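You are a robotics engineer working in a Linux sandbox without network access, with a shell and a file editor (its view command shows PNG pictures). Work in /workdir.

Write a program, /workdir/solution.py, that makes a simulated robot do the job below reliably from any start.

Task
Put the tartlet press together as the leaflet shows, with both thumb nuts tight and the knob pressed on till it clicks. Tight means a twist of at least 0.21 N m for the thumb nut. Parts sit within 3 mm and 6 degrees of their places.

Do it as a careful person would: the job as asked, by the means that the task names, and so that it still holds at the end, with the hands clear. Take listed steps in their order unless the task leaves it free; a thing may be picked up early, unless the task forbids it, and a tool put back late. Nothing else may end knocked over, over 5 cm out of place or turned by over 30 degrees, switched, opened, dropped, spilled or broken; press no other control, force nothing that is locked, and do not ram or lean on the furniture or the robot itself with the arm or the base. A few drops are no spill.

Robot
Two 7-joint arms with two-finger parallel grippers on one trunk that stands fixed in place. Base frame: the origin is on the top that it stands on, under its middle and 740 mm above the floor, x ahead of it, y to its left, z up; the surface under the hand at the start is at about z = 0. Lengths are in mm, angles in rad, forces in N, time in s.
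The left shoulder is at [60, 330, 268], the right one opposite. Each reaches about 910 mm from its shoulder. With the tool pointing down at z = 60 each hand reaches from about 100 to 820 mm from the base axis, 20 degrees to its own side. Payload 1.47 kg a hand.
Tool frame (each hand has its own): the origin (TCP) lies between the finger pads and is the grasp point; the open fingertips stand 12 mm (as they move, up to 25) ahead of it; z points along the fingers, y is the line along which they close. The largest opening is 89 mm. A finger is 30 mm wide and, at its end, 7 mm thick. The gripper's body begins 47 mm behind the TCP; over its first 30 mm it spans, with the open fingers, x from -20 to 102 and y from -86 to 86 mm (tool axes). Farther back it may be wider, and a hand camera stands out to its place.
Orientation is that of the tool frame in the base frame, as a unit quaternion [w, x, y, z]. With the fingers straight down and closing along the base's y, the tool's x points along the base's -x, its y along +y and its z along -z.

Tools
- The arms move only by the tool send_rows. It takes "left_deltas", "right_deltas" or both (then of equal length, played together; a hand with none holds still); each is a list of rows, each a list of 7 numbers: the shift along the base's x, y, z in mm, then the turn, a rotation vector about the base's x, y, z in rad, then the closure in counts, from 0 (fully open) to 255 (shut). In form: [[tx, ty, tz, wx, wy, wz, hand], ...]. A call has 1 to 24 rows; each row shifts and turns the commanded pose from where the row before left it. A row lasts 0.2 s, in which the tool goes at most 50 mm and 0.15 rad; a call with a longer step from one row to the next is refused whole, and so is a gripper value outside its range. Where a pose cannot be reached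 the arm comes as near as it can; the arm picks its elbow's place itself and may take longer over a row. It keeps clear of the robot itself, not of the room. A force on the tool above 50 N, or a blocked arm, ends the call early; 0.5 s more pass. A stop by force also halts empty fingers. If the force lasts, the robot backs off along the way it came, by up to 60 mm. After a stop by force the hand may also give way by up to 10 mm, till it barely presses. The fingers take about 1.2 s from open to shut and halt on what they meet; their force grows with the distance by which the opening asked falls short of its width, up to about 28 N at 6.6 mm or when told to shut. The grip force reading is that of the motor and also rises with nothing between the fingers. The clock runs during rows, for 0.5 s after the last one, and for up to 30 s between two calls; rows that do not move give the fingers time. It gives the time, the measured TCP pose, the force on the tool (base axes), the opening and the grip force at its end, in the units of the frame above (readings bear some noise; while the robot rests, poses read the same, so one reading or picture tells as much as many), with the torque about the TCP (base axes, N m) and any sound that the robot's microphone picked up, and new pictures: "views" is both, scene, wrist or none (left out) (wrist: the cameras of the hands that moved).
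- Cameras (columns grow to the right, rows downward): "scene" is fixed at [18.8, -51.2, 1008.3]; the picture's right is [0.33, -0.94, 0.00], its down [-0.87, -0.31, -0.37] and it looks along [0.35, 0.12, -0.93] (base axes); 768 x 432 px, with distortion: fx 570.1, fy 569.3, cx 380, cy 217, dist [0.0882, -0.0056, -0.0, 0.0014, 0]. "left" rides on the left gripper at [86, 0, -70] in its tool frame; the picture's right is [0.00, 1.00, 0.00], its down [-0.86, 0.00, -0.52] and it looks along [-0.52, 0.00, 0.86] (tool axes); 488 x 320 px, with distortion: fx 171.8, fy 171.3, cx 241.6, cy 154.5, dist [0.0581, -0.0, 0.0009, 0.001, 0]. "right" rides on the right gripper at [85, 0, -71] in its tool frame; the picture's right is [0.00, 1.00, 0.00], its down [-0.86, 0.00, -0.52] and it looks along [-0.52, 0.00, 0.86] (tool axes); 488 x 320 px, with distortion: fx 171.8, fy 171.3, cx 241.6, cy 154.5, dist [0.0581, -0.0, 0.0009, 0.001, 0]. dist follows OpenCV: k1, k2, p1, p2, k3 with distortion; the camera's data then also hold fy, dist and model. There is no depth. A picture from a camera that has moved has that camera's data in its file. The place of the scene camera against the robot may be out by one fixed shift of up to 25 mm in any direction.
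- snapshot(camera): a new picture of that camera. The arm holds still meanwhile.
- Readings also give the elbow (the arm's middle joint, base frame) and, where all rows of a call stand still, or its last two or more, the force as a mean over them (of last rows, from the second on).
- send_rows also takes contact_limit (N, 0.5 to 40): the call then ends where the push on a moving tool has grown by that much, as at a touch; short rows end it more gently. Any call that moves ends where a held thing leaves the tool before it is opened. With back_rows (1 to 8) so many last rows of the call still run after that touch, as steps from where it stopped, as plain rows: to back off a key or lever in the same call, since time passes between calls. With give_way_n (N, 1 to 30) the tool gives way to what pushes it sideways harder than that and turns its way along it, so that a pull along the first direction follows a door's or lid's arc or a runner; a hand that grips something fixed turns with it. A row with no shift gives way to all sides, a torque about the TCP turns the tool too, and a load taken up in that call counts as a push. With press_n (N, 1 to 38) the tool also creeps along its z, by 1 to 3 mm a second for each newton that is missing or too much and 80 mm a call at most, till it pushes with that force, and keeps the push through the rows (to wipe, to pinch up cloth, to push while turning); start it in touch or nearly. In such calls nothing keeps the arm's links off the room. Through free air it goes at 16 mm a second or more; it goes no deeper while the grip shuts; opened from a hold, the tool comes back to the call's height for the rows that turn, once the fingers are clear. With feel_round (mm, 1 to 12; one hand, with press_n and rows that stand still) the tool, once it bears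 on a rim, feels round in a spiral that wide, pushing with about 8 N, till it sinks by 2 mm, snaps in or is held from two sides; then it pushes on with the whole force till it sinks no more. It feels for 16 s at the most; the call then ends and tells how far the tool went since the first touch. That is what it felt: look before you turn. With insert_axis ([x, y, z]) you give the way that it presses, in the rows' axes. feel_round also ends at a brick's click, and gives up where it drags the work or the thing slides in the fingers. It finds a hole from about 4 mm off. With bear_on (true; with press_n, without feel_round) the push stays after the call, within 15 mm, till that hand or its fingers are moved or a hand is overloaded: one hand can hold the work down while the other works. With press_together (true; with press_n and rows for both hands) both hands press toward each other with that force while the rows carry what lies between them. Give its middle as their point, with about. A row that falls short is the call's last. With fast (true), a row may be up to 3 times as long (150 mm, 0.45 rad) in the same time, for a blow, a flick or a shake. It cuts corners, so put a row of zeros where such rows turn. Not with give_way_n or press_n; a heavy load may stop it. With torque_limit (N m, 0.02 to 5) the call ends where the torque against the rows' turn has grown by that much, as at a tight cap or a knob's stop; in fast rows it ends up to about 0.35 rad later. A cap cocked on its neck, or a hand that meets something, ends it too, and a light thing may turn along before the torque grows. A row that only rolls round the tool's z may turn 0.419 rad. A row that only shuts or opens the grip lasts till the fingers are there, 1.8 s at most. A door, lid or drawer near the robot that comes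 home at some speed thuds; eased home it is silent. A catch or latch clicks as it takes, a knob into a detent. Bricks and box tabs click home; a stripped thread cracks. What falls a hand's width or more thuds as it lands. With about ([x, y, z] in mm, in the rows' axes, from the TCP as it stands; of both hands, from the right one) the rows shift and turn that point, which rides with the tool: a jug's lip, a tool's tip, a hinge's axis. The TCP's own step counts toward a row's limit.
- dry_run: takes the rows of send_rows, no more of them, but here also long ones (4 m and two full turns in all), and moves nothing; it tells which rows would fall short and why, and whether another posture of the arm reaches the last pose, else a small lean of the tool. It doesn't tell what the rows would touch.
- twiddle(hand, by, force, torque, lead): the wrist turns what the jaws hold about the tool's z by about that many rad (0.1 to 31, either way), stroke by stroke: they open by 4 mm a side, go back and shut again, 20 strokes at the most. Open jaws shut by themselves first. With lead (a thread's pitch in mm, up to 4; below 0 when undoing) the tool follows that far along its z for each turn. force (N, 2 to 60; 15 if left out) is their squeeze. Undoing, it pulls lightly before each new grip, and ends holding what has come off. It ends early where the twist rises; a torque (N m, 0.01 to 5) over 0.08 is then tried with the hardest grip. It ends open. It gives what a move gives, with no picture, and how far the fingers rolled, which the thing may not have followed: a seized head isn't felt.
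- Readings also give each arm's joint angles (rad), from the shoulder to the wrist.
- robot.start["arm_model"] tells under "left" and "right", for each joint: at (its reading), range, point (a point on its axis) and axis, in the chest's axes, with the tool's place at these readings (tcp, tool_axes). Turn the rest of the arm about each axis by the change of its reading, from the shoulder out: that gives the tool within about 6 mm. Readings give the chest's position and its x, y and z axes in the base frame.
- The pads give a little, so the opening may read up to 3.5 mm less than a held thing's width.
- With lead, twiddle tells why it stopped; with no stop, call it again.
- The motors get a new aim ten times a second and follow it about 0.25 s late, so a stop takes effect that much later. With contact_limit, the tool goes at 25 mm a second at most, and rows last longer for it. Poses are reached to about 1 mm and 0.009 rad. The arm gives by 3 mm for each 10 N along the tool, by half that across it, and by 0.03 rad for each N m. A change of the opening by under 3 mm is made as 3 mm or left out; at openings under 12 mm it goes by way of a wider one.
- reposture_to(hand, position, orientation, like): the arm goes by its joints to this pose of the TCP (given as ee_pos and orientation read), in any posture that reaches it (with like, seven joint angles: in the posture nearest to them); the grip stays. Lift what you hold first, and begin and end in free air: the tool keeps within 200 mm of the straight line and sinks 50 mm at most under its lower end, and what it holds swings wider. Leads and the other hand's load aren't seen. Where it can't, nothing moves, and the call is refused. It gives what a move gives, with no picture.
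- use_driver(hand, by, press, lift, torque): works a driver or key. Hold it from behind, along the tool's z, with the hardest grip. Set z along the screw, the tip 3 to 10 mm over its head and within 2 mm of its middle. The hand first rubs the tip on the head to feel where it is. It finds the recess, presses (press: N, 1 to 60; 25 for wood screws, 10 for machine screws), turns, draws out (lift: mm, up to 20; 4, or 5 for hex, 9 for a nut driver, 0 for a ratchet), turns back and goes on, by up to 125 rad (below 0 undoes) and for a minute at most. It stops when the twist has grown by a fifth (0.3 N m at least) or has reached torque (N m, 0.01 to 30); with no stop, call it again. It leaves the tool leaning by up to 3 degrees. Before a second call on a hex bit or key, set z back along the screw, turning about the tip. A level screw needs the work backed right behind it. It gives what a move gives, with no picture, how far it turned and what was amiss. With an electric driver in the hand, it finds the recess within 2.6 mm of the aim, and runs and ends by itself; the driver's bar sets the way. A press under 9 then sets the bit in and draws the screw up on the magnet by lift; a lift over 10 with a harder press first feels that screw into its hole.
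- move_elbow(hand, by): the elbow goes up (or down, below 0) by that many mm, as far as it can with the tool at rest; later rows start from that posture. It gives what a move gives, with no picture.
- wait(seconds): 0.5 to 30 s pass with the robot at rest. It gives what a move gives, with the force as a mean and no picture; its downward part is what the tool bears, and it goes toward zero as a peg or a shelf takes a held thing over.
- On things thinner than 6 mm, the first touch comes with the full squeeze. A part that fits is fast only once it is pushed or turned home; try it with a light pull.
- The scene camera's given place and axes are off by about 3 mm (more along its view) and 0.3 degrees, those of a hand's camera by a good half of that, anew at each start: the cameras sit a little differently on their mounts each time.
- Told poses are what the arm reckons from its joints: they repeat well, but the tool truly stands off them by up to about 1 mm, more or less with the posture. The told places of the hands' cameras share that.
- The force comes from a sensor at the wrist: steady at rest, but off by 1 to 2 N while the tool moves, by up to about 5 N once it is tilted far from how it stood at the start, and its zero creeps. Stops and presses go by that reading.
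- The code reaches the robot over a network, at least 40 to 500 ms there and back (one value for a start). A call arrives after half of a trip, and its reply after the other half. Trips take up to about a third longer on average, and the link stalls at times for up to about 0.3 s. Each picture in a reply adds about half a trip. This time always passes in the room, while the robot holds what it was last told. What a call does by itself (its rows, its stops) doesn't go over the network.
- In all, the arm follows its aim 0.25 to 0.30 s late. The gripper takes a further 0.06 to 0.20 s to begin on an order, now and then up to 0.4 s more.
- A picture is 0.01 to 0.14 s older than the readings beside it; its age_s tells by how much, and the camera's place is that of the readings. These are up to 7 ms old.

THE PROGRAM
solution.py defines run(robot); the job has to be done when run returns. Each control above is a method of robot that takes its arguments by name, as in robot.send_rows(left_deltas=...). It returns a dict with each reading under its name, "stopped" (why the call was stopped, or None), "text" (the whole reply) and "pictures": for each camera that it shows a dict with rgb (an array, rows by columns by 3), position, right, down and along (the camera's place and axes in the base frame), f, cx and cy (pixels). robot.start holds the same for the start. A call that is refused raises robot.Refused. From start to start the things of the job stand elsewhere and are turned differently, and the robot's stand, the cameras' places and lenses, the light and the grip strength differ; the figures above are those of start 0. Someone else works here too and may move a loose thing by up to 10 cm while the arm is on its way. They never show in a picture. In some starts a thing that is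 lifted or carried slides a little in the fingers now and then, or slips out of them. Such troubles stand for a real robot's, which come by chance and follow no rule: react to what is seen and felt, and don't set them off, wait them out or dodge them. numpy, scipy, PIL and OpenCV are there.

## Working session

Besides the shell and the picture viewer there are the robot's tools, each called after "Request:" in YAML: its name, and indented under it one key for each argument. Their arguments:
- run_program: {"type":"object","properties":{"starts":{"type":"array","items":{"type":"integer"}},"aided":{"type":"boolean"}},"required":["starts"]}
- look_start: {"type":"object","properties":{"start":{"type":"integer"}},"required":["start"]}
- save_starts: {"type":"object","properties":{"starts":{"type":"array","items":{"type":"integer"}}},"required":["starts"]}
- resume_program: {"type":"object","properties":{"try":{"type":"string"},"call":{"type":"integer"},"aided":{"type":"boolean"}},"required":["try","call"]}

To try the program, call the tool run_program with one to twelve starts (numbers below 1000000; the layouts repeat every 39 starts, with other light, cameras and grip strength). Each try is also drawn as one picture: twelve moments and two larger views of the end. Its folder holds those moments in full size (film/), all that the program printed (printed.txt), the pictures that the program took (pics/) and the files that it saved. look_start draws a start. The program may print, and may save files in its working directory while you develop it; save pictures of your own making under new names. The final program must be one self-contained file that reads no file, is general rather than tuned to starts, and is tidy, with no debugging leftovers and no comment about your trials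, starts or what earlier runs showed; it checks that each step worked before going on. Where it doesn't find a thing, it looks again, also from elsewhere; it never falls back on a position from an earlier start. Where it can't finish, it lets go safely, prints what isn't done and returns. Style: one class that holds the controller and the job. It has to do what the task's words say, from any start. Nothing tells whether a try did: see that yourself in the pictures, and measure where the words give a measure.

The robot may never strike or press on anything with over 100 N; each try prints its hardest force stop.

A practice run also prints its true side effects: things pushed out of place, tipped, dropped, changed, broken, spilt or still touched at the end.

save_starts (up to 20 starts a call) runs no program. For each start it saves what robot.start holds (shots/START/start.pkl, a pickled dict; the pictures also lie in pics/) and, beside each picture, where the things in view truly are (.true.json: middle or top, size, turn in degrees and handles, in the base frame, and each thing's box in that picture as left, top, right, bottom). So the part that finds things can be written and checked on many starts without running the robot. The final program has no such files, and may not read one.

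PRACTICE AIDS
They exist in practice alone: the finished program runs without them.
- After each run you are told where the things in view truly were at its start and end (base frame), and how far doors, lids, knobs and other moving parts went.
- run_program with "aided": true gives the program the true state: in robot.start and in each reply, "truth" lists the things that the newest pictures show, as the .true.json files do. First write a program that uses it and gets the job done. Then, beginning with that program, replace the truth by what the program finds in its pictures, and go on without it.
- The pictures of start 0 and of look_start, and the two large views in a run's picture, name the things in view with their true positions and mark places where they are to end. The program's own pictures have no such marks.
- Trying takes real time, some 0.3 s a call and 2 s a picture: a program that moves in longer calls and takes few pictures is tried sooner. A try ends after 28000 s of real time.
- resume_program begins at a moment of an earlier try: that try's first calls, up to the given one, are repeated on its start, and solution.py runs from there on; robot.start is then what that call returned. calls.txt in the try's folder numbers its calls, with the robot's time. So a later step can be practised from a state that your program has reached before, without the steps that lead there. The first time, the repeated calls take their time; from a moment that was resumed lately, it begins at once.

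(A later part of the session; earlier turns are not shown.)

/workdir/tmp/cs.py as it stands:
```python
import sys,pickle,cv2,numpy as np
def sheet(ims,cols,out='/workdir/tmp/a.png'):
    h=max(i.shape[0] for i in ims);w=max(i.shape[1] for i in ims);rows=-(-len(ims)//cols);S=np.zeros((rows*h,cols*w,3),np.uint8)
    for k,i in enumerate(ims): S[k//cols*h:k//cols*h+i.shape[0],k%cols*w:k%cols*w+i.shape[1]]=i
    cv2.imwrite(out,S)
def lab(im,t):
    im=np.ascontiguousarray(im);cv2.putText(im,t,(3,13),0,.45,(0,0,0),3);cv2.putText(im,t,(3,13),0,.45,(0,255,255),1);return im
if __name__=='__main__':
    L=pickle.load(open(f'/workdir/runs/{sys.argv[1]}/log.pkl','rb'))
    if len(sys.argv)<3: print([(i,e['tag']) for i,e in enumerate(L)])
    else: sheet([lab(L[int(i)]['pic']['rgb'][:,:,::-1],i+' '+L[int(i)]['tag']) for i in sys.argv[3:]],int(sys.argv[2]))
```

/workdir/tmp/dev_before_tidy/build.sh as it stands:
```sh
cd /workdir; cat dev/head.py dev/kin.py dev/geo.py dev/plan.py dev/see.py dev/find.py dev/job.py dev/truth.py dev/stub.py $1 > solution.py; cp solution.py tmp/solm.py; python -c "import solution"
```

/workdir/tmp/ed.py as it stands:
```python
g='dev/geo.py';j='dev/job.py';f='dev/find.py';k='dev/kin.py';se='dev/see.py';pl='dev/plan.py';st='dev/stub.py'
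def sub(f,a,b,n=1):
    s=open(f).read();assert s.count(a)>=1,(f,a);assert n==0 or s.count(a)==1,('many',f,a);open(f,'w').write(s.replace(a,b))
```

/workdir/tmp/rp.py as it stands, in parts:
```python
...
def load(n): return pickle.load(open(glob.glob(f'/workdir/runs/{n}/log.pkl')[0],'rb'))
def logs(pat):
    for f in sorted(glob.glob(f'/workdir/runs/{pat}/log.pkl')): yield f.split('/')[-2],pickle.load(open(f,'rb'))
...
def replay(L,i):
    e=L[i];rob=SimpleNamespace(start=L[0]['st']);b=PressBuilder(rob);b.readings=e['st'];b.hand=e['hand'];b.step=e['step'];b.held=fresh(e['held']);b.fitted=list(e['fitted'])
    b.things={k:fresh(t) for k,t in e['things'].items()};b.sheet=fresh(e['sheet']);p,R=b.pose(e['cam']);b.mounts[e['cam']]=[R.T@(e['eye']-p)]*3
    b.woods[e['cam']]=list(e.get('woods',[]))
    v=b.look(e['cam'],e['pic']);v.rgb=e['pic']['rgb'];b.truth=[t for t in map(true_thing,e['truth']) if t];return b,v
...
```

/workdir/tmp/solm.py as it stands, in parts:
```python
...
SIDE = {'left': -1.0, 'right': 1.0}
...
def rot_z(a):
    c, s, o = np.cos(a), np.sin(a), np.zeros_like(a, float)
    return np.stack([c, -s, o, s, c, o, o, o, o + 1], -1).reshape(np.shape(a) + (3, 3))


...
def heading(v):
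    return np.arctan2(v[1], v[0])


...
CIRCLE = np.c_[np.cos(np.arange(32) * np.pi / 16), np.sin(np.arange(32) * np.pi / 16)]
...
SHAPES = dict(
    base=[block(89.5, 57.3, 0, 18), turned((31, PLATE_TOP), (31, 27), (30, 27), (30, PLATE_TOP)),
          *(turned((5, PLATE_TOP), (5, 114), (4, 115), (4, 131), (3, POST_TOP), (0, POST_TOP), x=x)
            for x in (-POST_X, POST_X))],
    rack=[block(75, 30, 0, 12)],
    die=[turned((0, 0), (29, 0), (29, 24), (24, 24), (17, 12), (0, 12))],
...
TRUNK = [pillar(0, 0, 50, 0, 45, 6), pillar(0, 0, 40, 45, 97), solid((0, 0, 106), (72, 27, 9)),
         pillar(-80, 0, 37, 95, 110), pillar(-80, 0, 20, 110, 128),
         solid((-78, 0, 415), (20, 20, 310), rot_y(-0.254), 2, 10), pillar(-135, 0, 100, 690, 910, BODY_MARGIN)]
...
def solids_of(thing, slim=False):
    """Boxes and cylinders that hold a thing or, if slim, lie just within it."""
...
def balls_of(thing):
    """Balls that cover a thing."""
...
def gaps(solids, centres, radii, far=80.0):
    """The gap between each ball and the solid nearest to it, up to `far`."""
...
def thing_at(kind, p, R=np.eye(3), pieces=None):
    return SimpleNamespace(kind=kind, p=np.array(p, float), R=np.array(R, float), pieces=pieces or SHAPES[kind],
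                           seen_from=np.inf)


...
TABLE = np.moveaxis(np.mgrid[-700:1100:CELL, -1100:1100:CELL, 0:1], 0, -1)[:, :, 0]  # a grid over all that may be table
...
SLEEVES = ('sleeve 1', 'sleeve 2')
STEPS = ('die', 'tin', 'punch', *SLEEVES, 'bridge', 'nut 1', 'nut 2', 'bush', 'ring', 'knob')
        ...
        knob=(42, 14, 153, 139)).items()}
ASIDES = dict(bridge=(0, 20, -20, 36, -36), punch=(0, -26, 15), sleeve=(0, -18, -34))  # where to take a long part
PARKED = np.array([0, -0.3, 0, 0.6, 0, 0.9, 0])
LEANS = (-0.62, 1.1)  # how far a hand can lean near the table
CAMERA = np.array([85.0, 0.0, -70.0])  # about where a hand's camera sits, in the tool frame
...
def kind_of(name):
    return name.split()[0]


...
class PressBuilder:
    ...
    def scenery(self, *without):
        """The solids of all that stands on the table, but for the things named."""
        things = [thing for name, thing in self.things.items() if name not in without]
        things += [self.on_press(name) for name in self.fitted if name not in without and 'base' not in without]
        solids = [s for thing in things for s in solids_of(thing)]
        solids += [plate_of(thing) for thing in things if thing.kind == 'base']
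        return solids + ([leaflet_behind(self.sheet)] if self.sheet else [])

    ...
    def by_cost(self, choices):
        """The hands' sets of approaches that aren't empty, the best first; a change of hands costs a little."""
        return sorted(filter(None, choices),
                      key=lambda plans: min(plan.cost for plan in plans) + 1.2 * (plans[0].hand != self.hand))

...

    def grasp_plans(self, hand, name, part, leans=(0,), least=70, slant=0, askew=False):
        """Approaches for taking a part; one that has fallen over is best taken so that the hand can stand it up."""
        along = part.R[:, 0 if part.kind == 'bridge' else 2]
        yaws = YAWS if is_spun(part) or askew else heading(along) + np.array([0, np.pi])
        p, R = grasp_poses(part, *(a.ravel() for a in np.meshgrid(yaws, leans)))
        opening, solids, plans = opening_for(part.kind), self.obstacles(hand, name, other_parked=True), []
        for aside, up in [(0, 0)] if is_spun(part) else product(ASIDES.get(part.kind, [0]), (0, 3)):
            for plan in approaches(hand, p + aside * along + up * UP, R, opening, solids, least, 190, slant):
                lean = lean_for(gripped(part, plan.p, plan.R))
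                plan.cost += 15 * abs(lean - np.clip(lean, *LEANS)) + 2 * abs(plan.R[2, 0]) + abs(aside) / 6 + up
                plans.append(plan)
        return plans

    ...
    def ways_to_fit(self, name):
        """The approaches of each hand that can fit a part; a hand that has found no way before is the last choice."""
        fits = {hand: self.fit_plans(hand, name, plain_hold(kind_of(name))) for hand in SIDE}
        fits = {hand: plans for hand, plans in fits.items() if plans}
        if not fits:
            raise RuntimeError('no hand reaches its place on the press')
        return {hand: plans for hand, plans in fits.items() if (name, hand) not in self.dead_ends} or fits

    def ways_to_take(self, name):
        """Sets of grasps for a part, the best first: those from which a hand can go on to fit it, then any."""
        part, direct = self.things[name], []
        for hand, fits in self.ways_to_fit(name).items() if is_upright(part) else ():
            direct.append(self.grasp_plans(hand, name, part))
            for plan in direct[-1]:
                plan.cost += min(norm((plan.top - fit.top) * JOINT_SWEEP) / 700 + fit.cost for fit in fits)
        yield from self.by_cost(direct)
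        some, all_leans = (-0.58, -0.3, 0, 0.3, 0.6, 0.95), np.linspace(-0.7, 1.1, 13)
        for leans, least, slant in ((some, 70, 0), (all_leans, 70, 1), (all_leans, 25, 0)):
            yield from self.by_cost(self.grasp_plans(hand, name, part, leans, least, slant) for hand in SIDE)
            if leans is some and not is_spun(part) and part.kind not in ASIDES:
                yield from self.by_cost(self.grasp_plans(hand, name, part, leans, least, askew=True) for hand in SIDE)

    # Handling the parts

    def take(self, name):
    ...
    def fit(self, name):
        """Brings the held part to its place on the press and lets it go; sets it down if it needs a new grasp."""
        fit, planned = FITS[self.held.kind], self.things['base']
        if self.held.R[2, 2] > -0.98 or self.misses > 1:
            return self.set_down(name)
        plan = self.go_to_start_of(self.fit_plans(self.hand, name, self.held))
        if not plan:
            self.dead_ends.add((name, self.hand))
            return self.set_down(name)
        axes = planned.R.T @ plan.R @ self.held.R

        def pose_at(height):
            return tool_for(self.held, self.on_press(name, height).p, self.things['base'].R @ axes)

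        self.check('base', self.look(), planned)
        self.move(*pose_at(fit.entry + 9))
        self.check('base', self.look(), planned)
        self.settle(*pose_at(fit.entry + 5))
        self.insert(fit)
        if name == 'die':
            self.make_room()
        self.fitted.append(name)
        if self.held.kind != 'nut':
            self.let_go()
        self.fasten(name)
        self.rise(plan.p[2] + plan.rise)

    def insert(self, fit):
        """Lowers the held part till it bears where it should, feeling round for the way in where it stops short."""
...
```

Request:
run_program:
  starts: [1000,1121,1242,1363,1484,1605,1726,1847,1968,2089]
  aided: false

```text
start 1000: the program ran to its end; ended at 726 s after 482 calls; force stops 0; side effects: none; picture: runs/028_start1000/film.png
truly, at the start (base frame, mm): tartlet press base middle [375.0, 180.0, 67.0], turned 14.0 degrees; press die middle [157.0, 225.0, 12.0], turned -117.0 degrees; fluted tartlet tin middle [182.0, 395.0, 11.0], turned 161.0 degrees; press punch middle [402.0, 410.0, 58.0], turned -16.0 degrees; spacer sleeve middle [257.0, 588.0, 52.0], turned -71.0 degrees; spacer sleeve middle [283.0, 513.0, 52.0], turned -71.0 degrees; press bridge middle [383.0, -76.0, 8.0], turned -127.0 degrees; guide bush middle [390.0, 56.0, 12.0], turned -119.0 degrees; stop ring middle [210.0, -105.0, 5.0], turned -158.0 degrees; thumb nut middle [333.0, 58.0, 7.0], turned -148.0 degrees; thumb nut middle [189.0, -187.0, 7.0], turned 72.0 degrees; palm knob middle [169.0, 118.0, 18.0], turned -130.0 degrees; leaflet middle [597.0, 396.0, 133.0], turned -91.0 degrees; peg rack middle [270.0, 550.0, 17.0], turned -71.0 degrees
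truly, at the end (base frame, mm): tartlet press base middle [375.0, 180.0, 67.0], turned 14.0 degrees; press die middle [375.0, 180.0, 33.0], turned -147.0 degrees; fluted tartlet tin middle [375.0, 180.0, 44.0], turned 54.0 degrees; press punch middle [375.0, 180.0, 93.0], turned -61.0 degrees; spacer sleeve middle [314.0, 165.0, 61.0], turned -166.0 degrees; spacer sleeve middle [436.0, 194.0, 61.0], turned -160.0 degrees; press bridge middle [375.0, 179.0, 109.0], turned -166.0 degrees; guide bush middle [375.0, 179.0, 117.0], turned -74.0 degrees; stop ring middle [375.0, 179.0, 134.0], turned -98.0 degrees; thumb nut middle [435.0, 194.0, 124.0], turned -126.0 degrees; thumb nut middle [314.0, 165.0, 124.0], turned -161.0 degrees; palm knob middle [375.0, 180.0, 157.0], turned -84.0 degrees

start 1121: the program ran to its end; ended at 907 s after 611 calls; force stops 0; side effects: none; picture: runs/028_start1121/film.png
truly, at the start (base frame, mm): tartlet press base middle [221.0, 322.0, 67.0], turned 12.0 degrees; press die middle [379.0, 324.0, 12.0], turned 154.0 degrees; fluted tartlet tin middle [383.0, 491.0, 11.0], turned -158.0 degrees; press punch middle [344.0, 202.0, 58.0], turned -87.0 degrees; spacer sleeve middle [210.0, 604.0, 52.0], turned -79.0 degrees; spacer sleeve middle [224.0, 525.0, 52.0], turned -79.0 degrees; press bridge middle [340.0, -85.0, 8.0], turned 171.0 degrees; guide bush middle [251.0, 123.0, 12.0], turned 141.0 degrees; stop ring middle [324.0, 108.0, 5.0], turned 154.0 degrees; thumb nut middle [386.0, 93.0, 7.0], turned -179.0 degrees; thumb nut middle [153.0, 167.0, 7.0], turned -157.0 degrees; palm knob middle [99.0, 42.0, 18.0], turned -61.0 degrees; peg rack middle [217.0, 565.0, 17.0], turned -79.0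 degrees; leaflet middle [648.0, 307.0, 133.0], turned -88.0 degrees
truly, at the end (base frame, mm): tartlet press base middle [263.0, 315.0, 67.0], turned 11.0 degrees; press die middle [264.0, 315.0, 33.0], turned -12.0 degrees; fluted tartlet tin middle [263.0, 315.0, 44.0], turned 142.0 degrees; press punch middle [264.0, 315.0, 93.0], turned -57.0 degrees; spacer sleeve middle [324.0, 327.0, 61.0], turned -105.0 degrees; spacer sleeve middle [202.0, 303.0, 61.0], turned -79.0 degrees; press bridge middle [263.0, 315.0, 109.0], turned -168.0 degrees; guide bush middle [263.0, 315.0, 117.0], turned 140.0 degrees; thumb nut middle [324.0, 327.0, 124.0], turned 69.0 degrees; thumb nut middle [202.0, 303.0, 124.0], turned -123.0 degrees; palm knob middle [264.0, 315.0, 157.0], turned 43.0 degrees

start 1242: the program ran to its end; ended at 824 s after 513 calls; force stops 0; side effects: none; picture: runs/028_start1242/film.png
truly, at the start (base frame, mm): tartlet press base middle [403.0, 258.0, 67.0], turned -150.0 degrees; press die middle [176.0, 261.0, 12.0], turned -169.0 degrees; fluted tartlet tin middle [128.0, 153.0, 11.0], turned 168.0 degrees; press punch middle [276.0, 414.0, 58.0], turned 153.0 degrees; spacer sleeve middle [174.0, 488.0, 52.0], turned -106.0 degrees; spacer sleeve middle [153.0, 411.0, 52.0], turned -106.0 degrees; press bridge middle [267.0, 67.0, 8.0], turned -108.0 degrees; guide bush middle [347.0, 99.0, 12.0], turned -7.0 degrees; stop ring middle [504.0, 52.0, 5.0], turned -41.0 degrees; thumb nut middle [383.0, 36.0, 7.0], turned -105.0 degrees; thumb nut middle [190.0, -65.0, 7.0], turned -161.0 degrees; palm knob middle [250.0, -139.0, 18.0], turned 152.0 degrees; peg rack middle [164.0, 449.0, 17.0], turned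 -106.0 degrees; leaflet middle [624.0, 300.0, 133.0], turned -89.0 degrees
truly, at the end (base frame, mm): tartlet press base middle [403.0, 258.0, 67.0], turned -149.0 degrees; press die middle [403.0, 258.0, 33.0], turned -19.0 degrees; fluted tartlet tin middle [403.0, 258.0, 44.0], turned -169.0 degrees; press punch middle [403.0, 258.0, 93.0], turned -176.0 degrees; spacer sleeve middle [350.0, 227.0, 61.0], turned -5.0 degrees; spacer sleeve middle [456.0, 290.0, 61.0], turned -104.0 degrees; press bridge middle [402.0, 258.0, 109.0], turned -149.0 degrees; guide bush middle [403.0, 258.0, 117.0], turned -20.0 degrees; stop ring middle [403.0, 258.0, 134.0], turned 34.0 degrees; thumb nut middle [456.0, 290.0, 124.0], turned -39.0 degrees; thumb nut middle [349.0, 227.0, 124.0], turned -137.0 degrees; palm knob middle [403.0, 258.0, 157.0], turned 167.0 degrees

start 1363: the program ran to its end; ended at 763 s after 491 calls; force stops 0; side effects: none; picture: runs/028_start1363/film.png
truly, at the start (base frame, mm): tartlet press base middle [382.0, 222.0, 67.0], turned -4.0 degrees; press die middle [365.0, 77.0, 12.0], turned 59.0 degrees; fluted tartlet tin middle [363.0, 410.0, 11.0], turned -127.0 degrees; press punch middle [368.0, 524.0, 58.0], turned -32.0 degrees; press bridge middle [423.0, -43.0, 8.0], turned 5.0 degrees; guide bush middle [238.0, 228.0, 12.0], turned 19.0 degrees; stop ring middle [258.0, -243.0, 5.0], turned 137.0 degrees; thumb nut middle [158.0, -109.0, 7.0], turned -77.0 degrees; thumb nut middle [233.0, 96.0, 7.0], turned -48.0 degrees; palm knob middle [153.0, 77.0, 18.0], turned 40.0 degrees; leaflet middle [636.0, 343.0, 133.0], turned -88.0 degrees; peg rack middle [181.0, 495.0, 17.0], turned -77.0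 degrees
truly, at the end (base frame, mm): tartlet press base middle [382.0, 222.0, 67.0], turned -4.0 degrees; press die middle [382.0, 223.0, 33.0], turned 104.0 degrees; fluted tartlet tin middle [383.0, 222.0, 44.0], turned -126.0 degrees; press punch middle [383.0, 222.0, 93.0], turned -92.0 degrees; spacer sleeve middle [320.0, 226.0, 61.0], turned 22.0 degrees; press bridge middle [382.0, 222.0, 109.0], turned -4.0 degrees; guide bush middle [383.0, 222.0, 117.0], turned -24.0 degrees; stop ring middle [383.0, 222.0, 134.0], turned 155.0 degrees; thumb nut middle [320.0, 226.0, 124.0], turned 128.0 degrees; thumb nut middle [444.0, 218.0, 124.0], turned 99.0 degrees; palm knob middle [383.0, 222.0, 157.0], turned 85.0 degrees

start 1484: the program ran to its end; ended at 1305 s after 649 calls; force stops 0; side effects: none; picture: runs/028_start1484/film.png
truly, at the start (base frame, mm): tartlet press base middle [318.0, 289.0, 67.0], turned -134.0 degrees; press die middle [118.0, 217.0, 12.0], turned 44.0 degrees; fluted tartlet tin middle [345.0, 486.0, 11.0], turned 32.0 degrees; press punch middle [302.0, 589.0, 58.0], turned 111.0 degrees; spacer sleeve middle [173.0, 625.0, 52.0], turned -93.0 degrees; press bridge middle [116.0, 69.0, 8.0], turned -99.0 degrees; guide bush middle [440.0, -70.0, 12.0], turned -110.0 degrees; stop ring middle [285.0, 85.0, 5.0], turned -87.0 degrees; thumb nut middle [286.0, 13.0, 7.0], turned -160.0 degrees; thumb nut middle [355.0, 115.0, 7.0], turned 19.0 degrees; palm knob middle [42.0, -143.0, 18.0], turned 132.0 degrees; leaflet middle [567.0, 416.0, 133.0], turned -93.0 degrees
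truly, at the end (base frame, mm): tartlet press base middle [318.0, 289.0, 67.0], turned -134.0 degrees; press die middle [318.0, 288.0, 33.0], turned -165.0 degrees; fluted tartlet tin middle [318.0, 288.0, 44.0], turned -14.0 degrees; press punch middle [319.0, 288.0, 93.0], turned 96.0 degrees; spacer sleeve middle [275.0, 244.0, 61.0], turned -149.0 degrees; spacer sleeve middle [361.0, 333.0, 61.0], turned -127.0 degrees; press bridge middle [76.0, -12.0, 8.0], turned -98.0 degrees; guide bush middle [440.0, -70.0, 12.0], turned -110.0 degrees; stop ring middle [285.0, 85.0, 5.0], turned -87.0 degrees; thumb nut middle [286.0, 13.0, 7.0], turned -160.0 degrees; thumb nut middle [355.0, 115.0, 7.0], turned 19.0 degrees; palm knob middle [42.0, -143.0, 18.0], turned 132.0 degrees
bridge: the bridge has moved
bridge: no hand reaches the part
bridge: no hand reaches the part
bridge: no hand reaches the part
bridge: no hand reaches the part
bridge: no hand reaches the part
bridge: no hand reaches the part
bridge: no hand reaches the part
bridge: no hand reaches the part
bridge: no hand reaches the part
bridge: no hand reaches the part
bridge: no hand reaches the part
bridge: no hand reaches the part
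bridge: no hand reaches the part
bridge: no hand reaches the part
bridge: no hand reaches the part
bridge: no hand reaches the part
bridge: no hand reaches the part
bridge: no hand reaches the part
bridge: no hand reaches the part
bridge: no hand reaches the part
Stopped: the bridge could not be fitted. Not done: bridge, nut 1, nut 2, bush, ring, knob.

start 1605: the program ran to its end; ended at 726 s after 453 calls; force stops 0; side effects: none; picture: runs/028_start1605/film.png
truly, at the start (base frame, mm): tartlet press base middle [346.0, -191.0, 67.0], turned -45.0 degrees; press die middle [316.0, 1.0, 12.0], turned -124.0 degrees; fluted tartlet tin middle [240.0, -49.0, 11.0], turned -24.0 degrees; press punch middle [112.0, 66.0, 58.0], turned -69.0 degrees; spacer sleeve middle [58.0, -93.0, 52.0], turned -73.0 degrees; press bridge middle [276.0, -370.0, 8.0], turned -38.0 degrees; guide bush middle [477.0, -286.0, 12.0], turned -21.0 degrees; stop ring middle [549.0, -235.0, 5.0], turned 82.0 degrees; thumb nut middle [546.0, -307.0, 7.0], turned 43.0 degrees; thumb nut middle [285.0, -269.0, 7.0], turned 108.0 degrees; palm knob middle [484.0, -407.0, 18.0], turned 57.0 degrees; leaflet middle [545.0, 17.0, 133.0], turned -45.0 degrees; peg rack middle [69.0, -131.0, 17.0], turned -73.0 degrees
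truly, at the end (base frame, mm): tartlet press base middle [346.0, -191.0, 67.0], turned -45.0 degrees; press die middle [347.0, -191.0, 33.0], turned 162.0 degrees; fluted tartlet tin middle [347.0, -191.0, 44.0], turned -24.0 degrees; press punch middle [347.0, -192.0, 93.0], turned -174.0 degrees; spacer sleeve middle [390.0, -235.0, 61.0], turned -13.0 degrees; spacer sleeve middle [303.0, -147.0, 61.0], turned 46.0 degrees; press bridge middle [346.0, -191.0, 109.0], turned 135.0 degrees; guide bush middle [347.0, -191.0, 117.0], turned 24.0 degrees; stop ring middle [347.0, -191.0, 134.0], turned 64.0 degrees; thumb nut middle [390.0, -235.0, 124.0], turned 153.0 degrees; thumb nut middle [302.0, -147.0, 124.0], turned 8.0 degrees; palm knob middle [347.0, -192.0, 157.0], turned 72.0 degrees

start 1726: the program ran to its end; ended at 840 s after 466 calls; force stops 0; side effects: none; picture: runs/028_start1726/film.png
truly, at the start (base frame, mm): tartlet press base middle [327.0, 138.0, 67.0], turned -165.0 degrees; press die middle [186.0, 300.0, 12.0], turned 174.0 degrees; fluted tartlet tin middle [262.0, 500.0, 11.0], turned -3.0 degrees; press punch middle [417.0, 274.0, 58.0], turned 38.0 degrees; spacer sleeve middle [317.0, 379.0, 52.0], turned -100.0 degrees; spacer sleeve middle [304.0, 301.0, 52.0], turned -100.0 degrees; press bridge middle [236.0, -305.0, 8.0], turned -6.0 degrees; guide bush middle [423.0, -75.0, 12.0], turned -16.0 degrees; stop ring middle [177.0, -82.0, 5.0], turned -9.0 degrees; thumb nut middle [452.0, -8.0, 7.0], turned -30.0 degrees; thumb nut middle [229.0, -26.0, 7.0], turned 121.0 degrees; palm knob middle [346.0, -194.0, 18.0], turned 2.0 degrees; peg rack middle [310.0, 340.0, 17.0], turned -100.0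 degrees; leaflet middle [620.0, 307.0, 133.0], turned -83.0 degrees
truly, at the end (base frame, mm): tartlet press base middle [327.0, 138.0, 67.0], turned -165.0 degrees; press die middle [326.0, 138.0, 33.0], turned -142.0 degrees; fluted tartlet tin middle [327.0, 138.0, 44.0], turned -4.0 degrees; press punch middle [327.0, 138.0, 93.0], turned 83.0 degrees; spacer sleeve middle [267.0, 122.0, 61.0], turned -106.0 degrees; press bridge middle [327.0, 138.0, 109.0], turned 15.0 degrees; guide bush middle [327.0, 138.0, 117.0], turned -48.0 degrees; stop ring middle [327.0, 138.0, 134.0], turned 49.0 degrees; thumb nut middle [387.0, 154.0, 124.0], turned -98.0 degrees; thumb nut middle [267.0, 122.0, 124.0], turned -89.0 degrees; palm knob middle [327.0, 138.0, 157.0], turned 32.0 degrees
die: the die has moved

start 1847: the program ran to its end; ended at 935 s after 569 calls; force stops 0; side effects: none; picture: runs/028_start1847/film.png
truly, at the start (base frame, mm): tartlet press base middle [328.0, 213.0, 67.0], turned -85.0 degrees; press die middle [438.0, 415.0, 12.0], turned -43.0 degrees; fluted tartlet tin middle [198.0, 94.0, 11.0], turned -67.0 degrees; press punch middle [458.0, 323.0, 58.0], turned 7.0 degrees; spacer sleeve middle [290.0, 470.0, 52.0], turned -94.0 degrees; spacer sleeve middle [285.0, 390.0, 52.0], turned -94.0 degrees; press bridge middle [326.0, -35.0, 8.0], turned -52.0 degrees; guide bush middle [252.0, -188.0, 12.0], turned -101.0 degrees; stop ring middle [105.0, -60.0, 5.0], turned -96.0 degrees; thumb nut middle [340.0, -168.0, 7.0], turned 108.0 degrees; thumb nut middle [373.0, -274.0, 7.0], turned -76.0 degrees; palm knob middle [568.0, 44.0, 18.0], turned -154.0 degrees; leaflet middle [638.0, 341.0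, 133.0], turned -86.0 degrees; peg rack middle [288.0, 430.0, 17.0], turned -94.0 degrees
truly, at the end (base frame, mm): tartlet press base middle [328.0, 213.0, 67.0], turned -85.0 degrees; press die middle [328.0, 213.0, 33.0], turned -58.0 degrees; fluted tartlet tin middle [329.0, 213.0, 44.0], turned -79.0 degrees; press punch middle [329.0, 213.0, 93.0], turned 12.0 degrees; spacer sleeve middle [323.0, 275.0, 61.0], turned -126.0 degrees; spacer sleeve middle [333.0, 150.0, 61.0], turned -99.0 degrees; press bridge middle [329.0, 213.0, 109.0], turned -86.0 degrees; guide bush middle [329.0, 213.0, 117.0], turned 53.0 degrees; thumb nut middle [333.0, 151.0, 124.0], turned 67.0 degrees; thumb nut middle [323.0, 274.0, 124.0], turned -101.0 degrees; palm knob middle [329.0, 213.0, 157.0], turned 116.0 degrees
knob: the part slipped out of the fingers

start 1968: the program ran to its end; ended at 776 s after 530 calls; force stops 0; side effects: none; picture: runs/028_start1968/film.png
truly, at the start (base frame, mm): tartlet press base middle [144.0, 160.0, 67.0], turned -88.0 degrees; press die middle [292.0, 240.0, 12.0], turned 4.0 degrees; fluted tartlet tin middle [428.0, 529.0, 11.0], turned 149.0 degrees; press punch middle [362.0, 121.0, 58.0], turned -41.0 degrees; spacer sleeve middle [298.0, 552.0, 52.0], turned -118.0 degrees; spacer sleeve middle [260.0, 481.0, 52.0], turned -118.0 degrees; press bridge middle [368.0, -18.0, 8.0], turned -126.0 degrees; guide bush middle [281.0, 112.0, 12.0], turned 103.0 degrees; stop ring middle [217.0, 27.0, 5.0], turned 71.0 degrees; thumb nut middle [394.0, 236.0, 7.0], turned -130.0 degrees; thumb nut middle [366.0, 379.0, 7.0], turned -66.0 degrees; palm knob middle [183.0, -154.0, 18.0], turned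 -33.0 degrees; peg rack middle [279.0, 517.0, 17.0], turned -118.0 degrees; leaflet middle [604.0, 328.0, 133.0], turned -94.0 degrees
truly, at the end (base frame, mm): tartlet press base middle [184.0, 142.0, 67.0], turned -87.0 degrees; press die middle [184.0, 142.0, 33.0], turned 4.0 degrees; fluted tartlet tin middle [184.0, 142.0, 44.0], turned -15.0 degrees; press punch middle [183.0, 141.0, 93.0], turned 34.0 degrees; spacer sleeve middle [188.0, 80.0, 61.0], turned 179.0 degrees; press bridge middle [184.0, 142.0, 109.0], turned -87.0 degrees; guide bush middle [184.0, 141.0, 117.0], turned 173.0 degrees; thumb nut middle [181.0, 203.0, 124.0], turned 176.0 degrees; thumb nut middle [188.0, 80.0, 124.0], turned -138.0 degrees; palm knob middle [183.0, 141.0, 157.0], turned 42.0 degrees

start 2089: the program ran to its end; ended at 817 s after 462 calls; force stops 0; side effects: none; picture: runs/028_start2089/film.png
truly, at the start (base frame, mm): tartlet press base middle [355.0, 201.0, 67.0], turned -133.0 degrees; press die middle [344.0, 367.0, 12.0], turned 111.0 degrees; fluted tartlet tin middle [561.0, 338.0, 11.0], turned 155.0 degrees; press punch middle [404.0, 528.0, 58.0], turned -172.0 degrees; spacer sleeve middle [554.0, 456.0, 52.0], turned -139.0 degrees; spacer sleeve middle [494.0, 403.0, 52.0], turned -139.0 degrees; press bridge middle [261.0, -232.0, 8.0], turned 131.0 degrees; guide bush middle [113.0, 91.0, 12.0], turned -71.0 degrees; stop ring middle [270.0, -133.0, 5.0], turned 33.0 degrees; thumb nut middle [429.0, 123.0, 7.0], turned 30.0 degrees; thumb nut middle [339.0, -64.0, 7.0], turned -27.0 degrees; palm knob middle [1.0, 120.0, 18.0], turned 102.0 degrees; peg rack middle [524.0, 429.0, 17.0], turned -139.0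 degrees; leaflet middle [677.0, 116.0, 133.0], turned -130.0 degrees
truly, at the end (base frame, mm): tartlet press base middle [355.0, 202.0, 67.0], turned -133.0 degrees; press die middle [354.0, 202.0, 33.0], turned 142.0 degrees; fluted tartlet tin middle [354.0, 203.0, 44.0], turned -175.0 degrees; press punch middle [355.0, 203.0, 93.0], turned 128.0 degrees; spacer sleeve middle [313.0, 157.0, 61.0], turned -178.0 degrees; spacer sleeve middle [398.0, 247.0, 61.0], turned -108.0 degrees; press bridge middle [355.0, 202.0, 109.0], turned -133.0 degrees; guide bush middle [355.0, 203.0, 117.0], turned -27.0 degrees; stop ring middle [355.0, 203.0, 134.0], turned 78.0 degrees; thumb nut middle [397.0, 247.0, 124.0], turned -18.0 degrees; thumb nut middle [312.0, 157.0, 124.0], turned 99.0 degrees; palm knob middle [355.0, 203.0, 157.0], turned 147.0 degrees
```

View /workdir/runs/028_start1484/film.png

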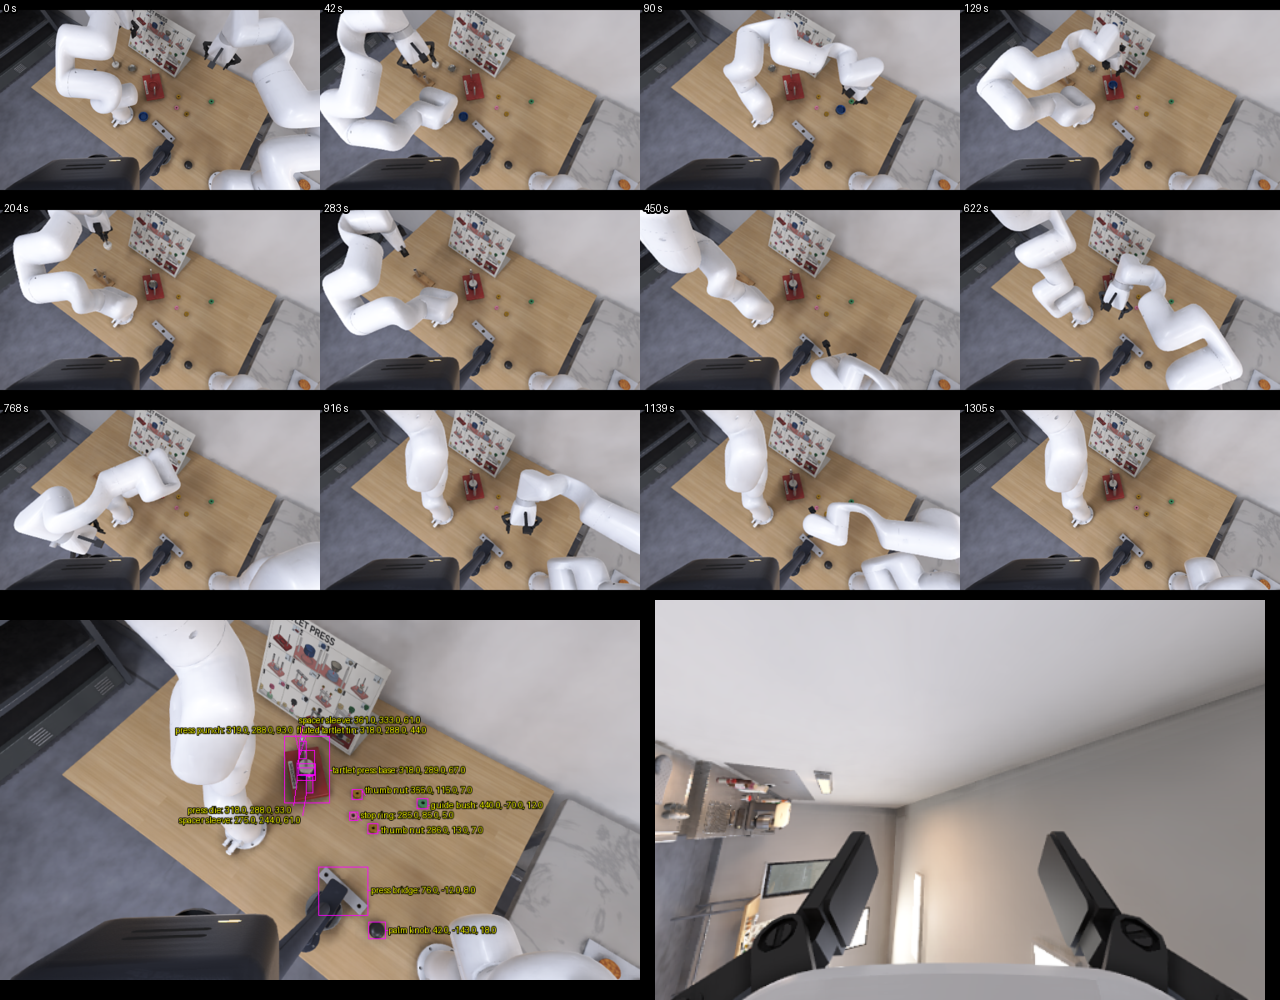

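```bash
cd /workdir; cat > tmp/ends.py <<'E'
import sys,glob,cv2,numpy as np,os
ims=[]
for d in sorted(glob.glob(f'/workdir/runs/{sys.argv[1]}_start*')):
    p=sorted(glob.glob(d+'/pics/*.png'),key=lambda f:int(os.path.basename(f).split('_')[0]))[-1]
    im=cv2.imread(p);im=cv2.resize(im[20:276,114:374],None,fx=1.5,fy=1.5,interpolation=cv2.INTER_CUBIC)
    cv2.putText(im,d.split('start')[-1],(4,18),0,.6,(255,255,0),2);ims.append(im)
while len(ims)%4: ims.append(ims[0]*0)
cv2.imwrite('/workdir/tmp/a.png',np.vstack([np.hstack(ims[i:i+4]) for i in range(0,len(ims),4)]))
E
python tmp/ends.py 028
```

```text
(no output)
```

View /workdir/tmp/a.png

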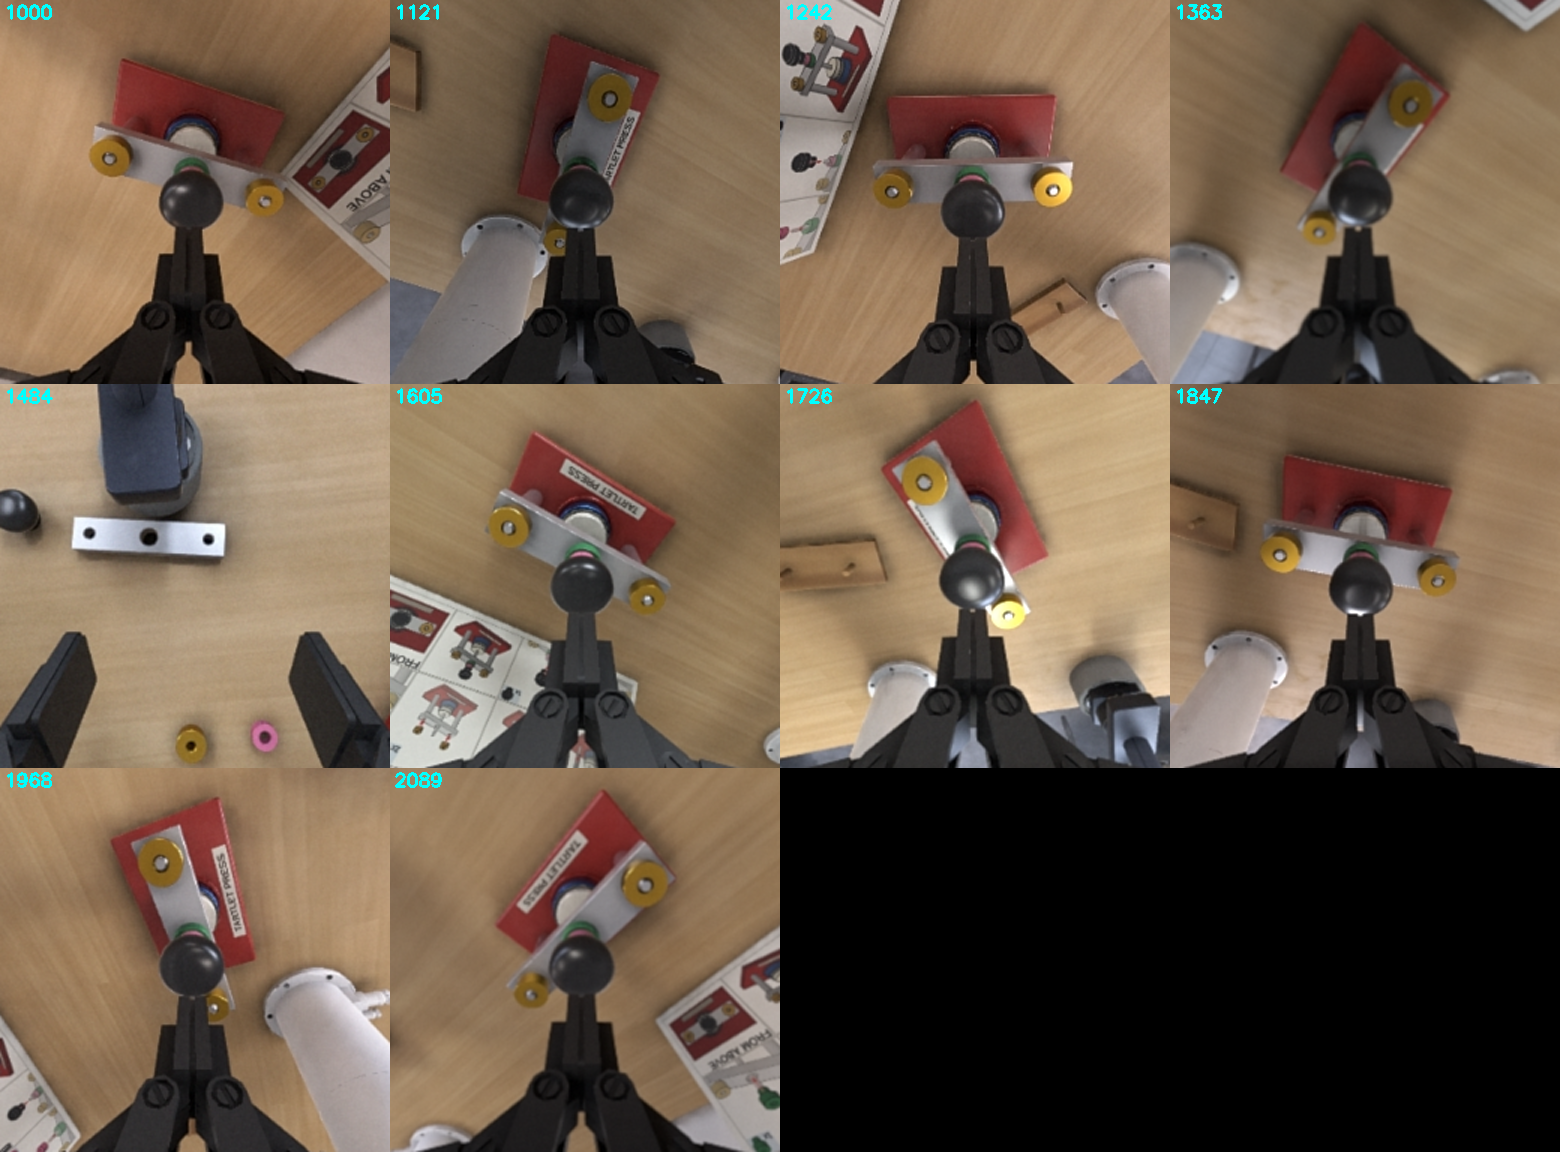

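```bash
cd /workdir; cp tmp/solm.py tmp/solm_keep.py; cat > tmp/t1484.py <<'E'
import sys;sys.path.insert(0,'tmp')
from rp import *
import solm
L=load('027_start428')
i=[k for k,e in enumerate(L) if e['step']=='bridge'][0]
b,v=replay(L,i)
b.bare=norm(TABLE-(250,100,0),axis=-1)<500
b.things={'base':thing_at('base',(318,289,0),rot_z(np.radians(-134))),'knob':thing_at('knob',(42,-143,0))}
b.sheet=None;b.fence=lambda:[]
def test(p,yaw):
    part=b.things['bridge']=thing_at('bridge',(*p,0),rot_z(np.radians(yaw)))
    for plans in b.ways_to_take('bridge'):
        q=min(plans,key=lambda p:p.cost);return q.hand,len(plans),round(q.cost,1),(part.R.T@(q.p-part.p)).round(),round(np.arcsin(q.R[2,0]),2),q.rise
print(test((76,-12),-98))
for extra in ((52,-52),(52,-52,66,-66)):
    solm.ASIDES['bridge']=(0,20,-20,36,-36)+extra
    t=time.time();print(extra,test((76,-12),-98),time.time()-t)
E
python tmp/t1484.py
```

```text
None
(52, -52) None 1.088932991027832
(52, -52, 66, -66) ('left', 41, np.float64(11.5), array([66., -0., 30.]), np.float64(-0.3), np.float64(190.0)) 0.5797359943389893
```

```bash
cd /workdir; grep -h -A12 ">> fit bridge" runs/02[456]_start4*/notes.txt | grep -m6 "contact_limit" | cut -c1-110; grep -h -B1 -A0 "TROUBLE take the .* has moved" runs/02[3-7]*/notes.txt | grep NOTE | cut -c1-110 | head -50; cat > tmp/mc.py <<'E'
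import sys;sys.path.insert(0,'tmp')
from rp import *
import solm
part_i,N=int(sys.argv[1]),int(sys.argv[2]);rng=np.random.default_rng(part_i);out=[];seen=set()
for n,L in logs('02[4-7]_start*'):
    lay=int(n.split('start')[1])%39
    if lay in seen or lay%2!=part_i: continue
    seen.add(lay)
    votes=0
    for i in range(0,min(len(L),12)):
        b,v=replay(L,i);votes=votes+b.votes
    patches=ndimage.label(votes>0)[0];bare=patches==1+np.bincount(patches.ravel(),minlength=2)[1:].argmax()
    for name in STEPS:
        if name in SLEEVES: continue
        ii=[k for k,e in enumerate(L) if e['step']==name and e['tag']=='take']
        if not ii: continue
        b,v=replay(L,ii[0]);b.bare=bare;old=b.things[name];done=0
        for _ in range(N*6):
            a=rng.uniform(0,7);t=thing_at(old.kind,old.p+rng.uniform(50,100)*rot_z(a)[:,0],old.R)
            B=balls_of(t);S=[s for s in TRUNK+b.scenery(name)];S=[SimpleNamespace(**{**vars(s),'pad':0}) for s in S]
            pts=np.vstack([s.centre+(np.c_[CIRCLE,0*CIRCLE[:,0]]*s.half if s.rounded else np.mgrid[-1:1.1:.2,-1:1.1:1,0:1].reshape(3,-1).T*s.half)@s.axes.T for s in solids_of(t)])
            g=gaps(S,pts,0).min()
            if g<5: continue
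            done+=1
            if g<75:
                b.things[name]=t
                try: pl=next(b.ways_to_take(name),None)
                except RuntimeError as e: pl=None
                b.things[name]=old
            else: pl=True
            out.append((n,name,t.p.round(),round(float(g)),bool(pl)))
            if not pl: print(n,name,t.p.round(),round(np.degrees(heading(t.R[:,0]))),'gap',round(g),'trunk',round(gaps([SimpleNamespace(**{**vars(s),'pad':0}) for s in TRUNK],pts,0).min()),flush=True)
            if done==N: break
print(len(out),sum(not o[-1] for o in out))
E
(timeout 550 python tmp/mc.py 0 4 > tmp/mc0.txt 2>&1 &  timeout 550 python tmp/mc.py 1 4 > tmp/mc1.txt 2>&1; wait); cat tmp/mc0.txt tmp/mc1.txt | cut -c1-120
```

```text
[350|40]     {'contact_limit': 4} [326.4 137.9 150.4] F [ 0.2 -0.3 -1.7] w 34.0  
[374|44]     {'contact_limit': 4} [451.8  -8.3  27.5] F [-0.1 -0.2  0.2] w 45.6  
[456|76]     {'contact_limit': 4} [471.4 232.7 150.6] F [-0.2  0.1 -2.1] w 33.9  
[476|79]     {'contact_limit': 4} [360.1  87.8  27.2] F [ 0.1  0.3 -0.2] w 45.5  
[321|35]     {'contact_limit': 4} [301.9 119.9 150.4] F [-0.5  0.6 -2.3] w 34.1  
[362|41]     {'contact_limit': 4} [187.5 269.7  27.1] F [-0.1 -0.1  0.1] w 46.8  
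[276|42] NOTE #34 die [301.  44.   0.] -> [351.  77.   0.] err [-1.2, 0.1]
[127|29] NOTE #19 tin [293. 486.   0.] -> [266. 409.   0.] err [0.0, 0.8]
[458|62] NOTE #60 nut 2 [ 158. -109.    0.] -> [231. -62.   0.] err [-0.8, -1.5]
024_start394 nut 2 [70. 15.  0.] 0 gap 7 trunk 7
024_start394 nut 2 [81. 20.  0.] 0 gap 19 trunk 19
024_start394 bush [88. 35.  0.] 0 gap 7 trunk 30
024_start394 bush [82. 39.  0.] 0 gap 7 trunk 26
025_start402 nut 1 [147. 324.   0.] 0 gap 9 trunk 9
024_start399 ring [  25. -240.    0.] 0 gap 20 trunk 20
```

```bash
cd /workdir; cat > tmp/iso.py <<'E'
import sys;sys.path.insert(0,'tmp')
from rp import *
import solm
L=load('027_start428')
name=sys.argv[1];kind=kind_of(name)
i=[k for k,e in enumerate(L) if e['step']==name][0]
b,v=replay(L,i)
b.things={'base':thing_at('base',(418,100,0),rot_z(0))}
b.sheet=None;b.fence=lambda:[]
fits=b.ways_to_fit(name);b.ways_to_fit=lambda n:{h:p[:3] for h,p in fits.items()}
r0=SHAPES[kind][0].outline[:,0].max()
for c,R0 in (((0,0,0),50),((60,330,0),64)):
  for gap in (6,14,24):
    row=''
    for a in np.radians([-135,-90,-60,-30,0,30,60,90,135]):
        b.things[name]=thing_at(kind,np.array(c)+rot_z(a)[:,0]*(R0+gap+r0))
        pl=next(b.ways_to_take(name),None)
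        row+=' --- ' if not pl else f'{np.arcsin(min(pl,key=lambda p:p.cost).R[2,0]):5.1f}'
    print(name,c,gap,row,flush=True)
E
(timeout 280 python tmp/iso.py 'nut 1' > tmp/i0.txt 2>&1 &  timeout 280 python tmp/iso.py die > tmp/i1.txt 2>&1; wait); cat tmp/i0.txt tmp/i1.txt | cut -c1-120
```

```text
nut 1 (0, 0, 0) 6   0.9 -0.6 -0.6  0.9  0.9  0.9 -0.6 -0.6  0.9
nut 1 (0, 0, 0) 14   0.9 -0.3 -0.6  0.9  0.9  0.9 -0.6 -0.3  0.8
nut 1 (0, 0, 0) 24   0.9  0.0 -0.3 -0.6  0.9 -0.6 -0.3  0.0 -0.6
nut 1 (60, 330, 0) 6  ---  ---  ---  ---  ---  ---  ---  ---  --- 
nut 1 (60, 330, 0) 14  ---  ---  ---  ---  ---  ---  ---  ---  --- 
nut 1 (60, 330, 0) 24  ---   0.8  0.9  0.9  0.9  0.9  0.9  0.9 --- 
die (0, 0, 0) 6   0.9 -0.3 -0.3 -0.6 -0.6 -0.6 -0.3 -0.3  0.9
die (0, 0, 0) 14  -0.6  0.0  0.0 -0.6 -0.6 -0.6  0.0  0.0 -0.6
die (0, 0, 0) 24  -0.6  0.0  0.0 -0.6 -0.6 -0.6  0.0  0.0 -0.3
die (60, 330, 0) 6  ---  -0.6  0.9  0.9  0.9  0.9  0.9  0.9 --- 
die (60, 330, 0) 14  ---  -0.6 -0.6  0.9  0.9  0.9  0.9  0.9  1.1
die (60, 330, 0) 24   0.9 -0.6 -0.6 -0.6 -0.6 -0.6 -0.6 -0.6  0.9
```

```bash
cd /workdir; cat > tmp/e2.py <<'E'
import sys;sys.path.insert(0,'tmp')
from ed import *
sub(j,"""  # where to take a long part
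""","""  # where to take a long part
BRIDGE_ENDS = (52, -52, 66, -66)  # good only for fetching it out of a corner
""")
sub(j,"least=70, slant=0, askew=False):","least=70, slant=0, askew=False, asides=None):")
sub(j,"product(ASIDES.get(part.kind, [0]), (0, 3)):","product(asides or ASIDES.get(part.kind, [0]), (0, 3)):")
sub(j,"""least, askew=True) for hand in SIDE)
""","""least, askew=True) for hand in SIDE)
        if part.kind == 'bridge':
            yield from self.by_cost(self.grasp_plans(hand, name, part, some, asides=BRIDGE_ENDS) for hand in SIDE)
""")
sub(j,"if self.held.R[2, 2] > -0.98 or self.misses > 1:","if self.held.R[2, 2] > -0.98 or abs(self.held.p[0]) > 45 or self.misses > 1:")
E
python tmp/e2.py; sh dev/build.sh; awk 'length>120' dev/job.py; cat > tmp/iso2.py <<'E'
import sys;sys.path.insert(0,'tmp')
from rp import *
import solm
L=load('027_start428')
name='bridge'
i=[k for k,e in enumerate(L) if e['step']==name][0]
b,v=replay(L,i)
b.things={'base':thing_at('base',(418,100,0),rot_z(0))}
b.sheet=None;b.fence=lambda:[]
fits=b.ways_to_fit(name);b.ways_to_fit=lambda n:{h:p[:3] for h,p in fits.items()}
c,R0=(((0,0,0),50),((60,330,0),64))[int(sys.argv[1])]
for gap in (6,14,24,40):
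    row=''
    for a in np.radians([-135,-90,-45,0,45,90]):
        part=b.things[name]=thing_at(name,np.array(c)+rot_z(a)[:,0]*(R0+gap+17),rot_z(a+np.pi/2))
        pl=next(b.ways_to_take(name),None)
        q=pl and min(pl,key=lambda p:p.cost)
        row+='     ---    ' if not pl else f'{np.arcsin(q.R[2,0]):6.1f}/{(part.R.T@(q.p-part.p))[0]:4.0f} '
    print(name,c,gap,row,flush=True)
E
(timeout 280 python tmp/iso2.py 0 > tmp/i0.txt 2>&1 &  timeout 280 python tmp/iso2.py 1 > tmp/i1.txt 2>&1; wait); cat tmp/i0.txt tmp/i1.txt | cut -c1-120
```

```text
bridge (0, 0, 0) 6   -0.3/  66    0.9/  78   -0.3/ -66   -0.3/ -66   -0.3/  66    0.9/ -78 
bridge (0, 0, 0) 14   -0.3/  52    0.9/  64   -0.6/ -57   -0.3/ -66   -0.6/  57    0.9/ -64 
bridge (0, 0, 0) 24   -0.6/  41    1.1/  35   -0.6/ -41   -0.5/  40   -0.6/  41    1.1/ -35 
bridge (0, 0, 0) 40    0.0/  36    0.0/  36    0.0/ -36   -0.5/ -24    0.0/  36    0.0/ -36 
bridge (60, 330, 0) 6      ---         ---         ---         ---         ---         ---    
bridge (60, 330, 0) 14      ---         ---         ---         ---         ---         ---    
bridge (60, 330, 0) 24    0.9/  78    0.9/  78    0.9/  78    0.9/  78    0.9/ -78    0.9/ -78 
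bridge (60, 330, 0) 40    0.9/  48    0.9/  48    0.9/  48    0.9/  48    0.9/ -48    0.9/ -48 
```

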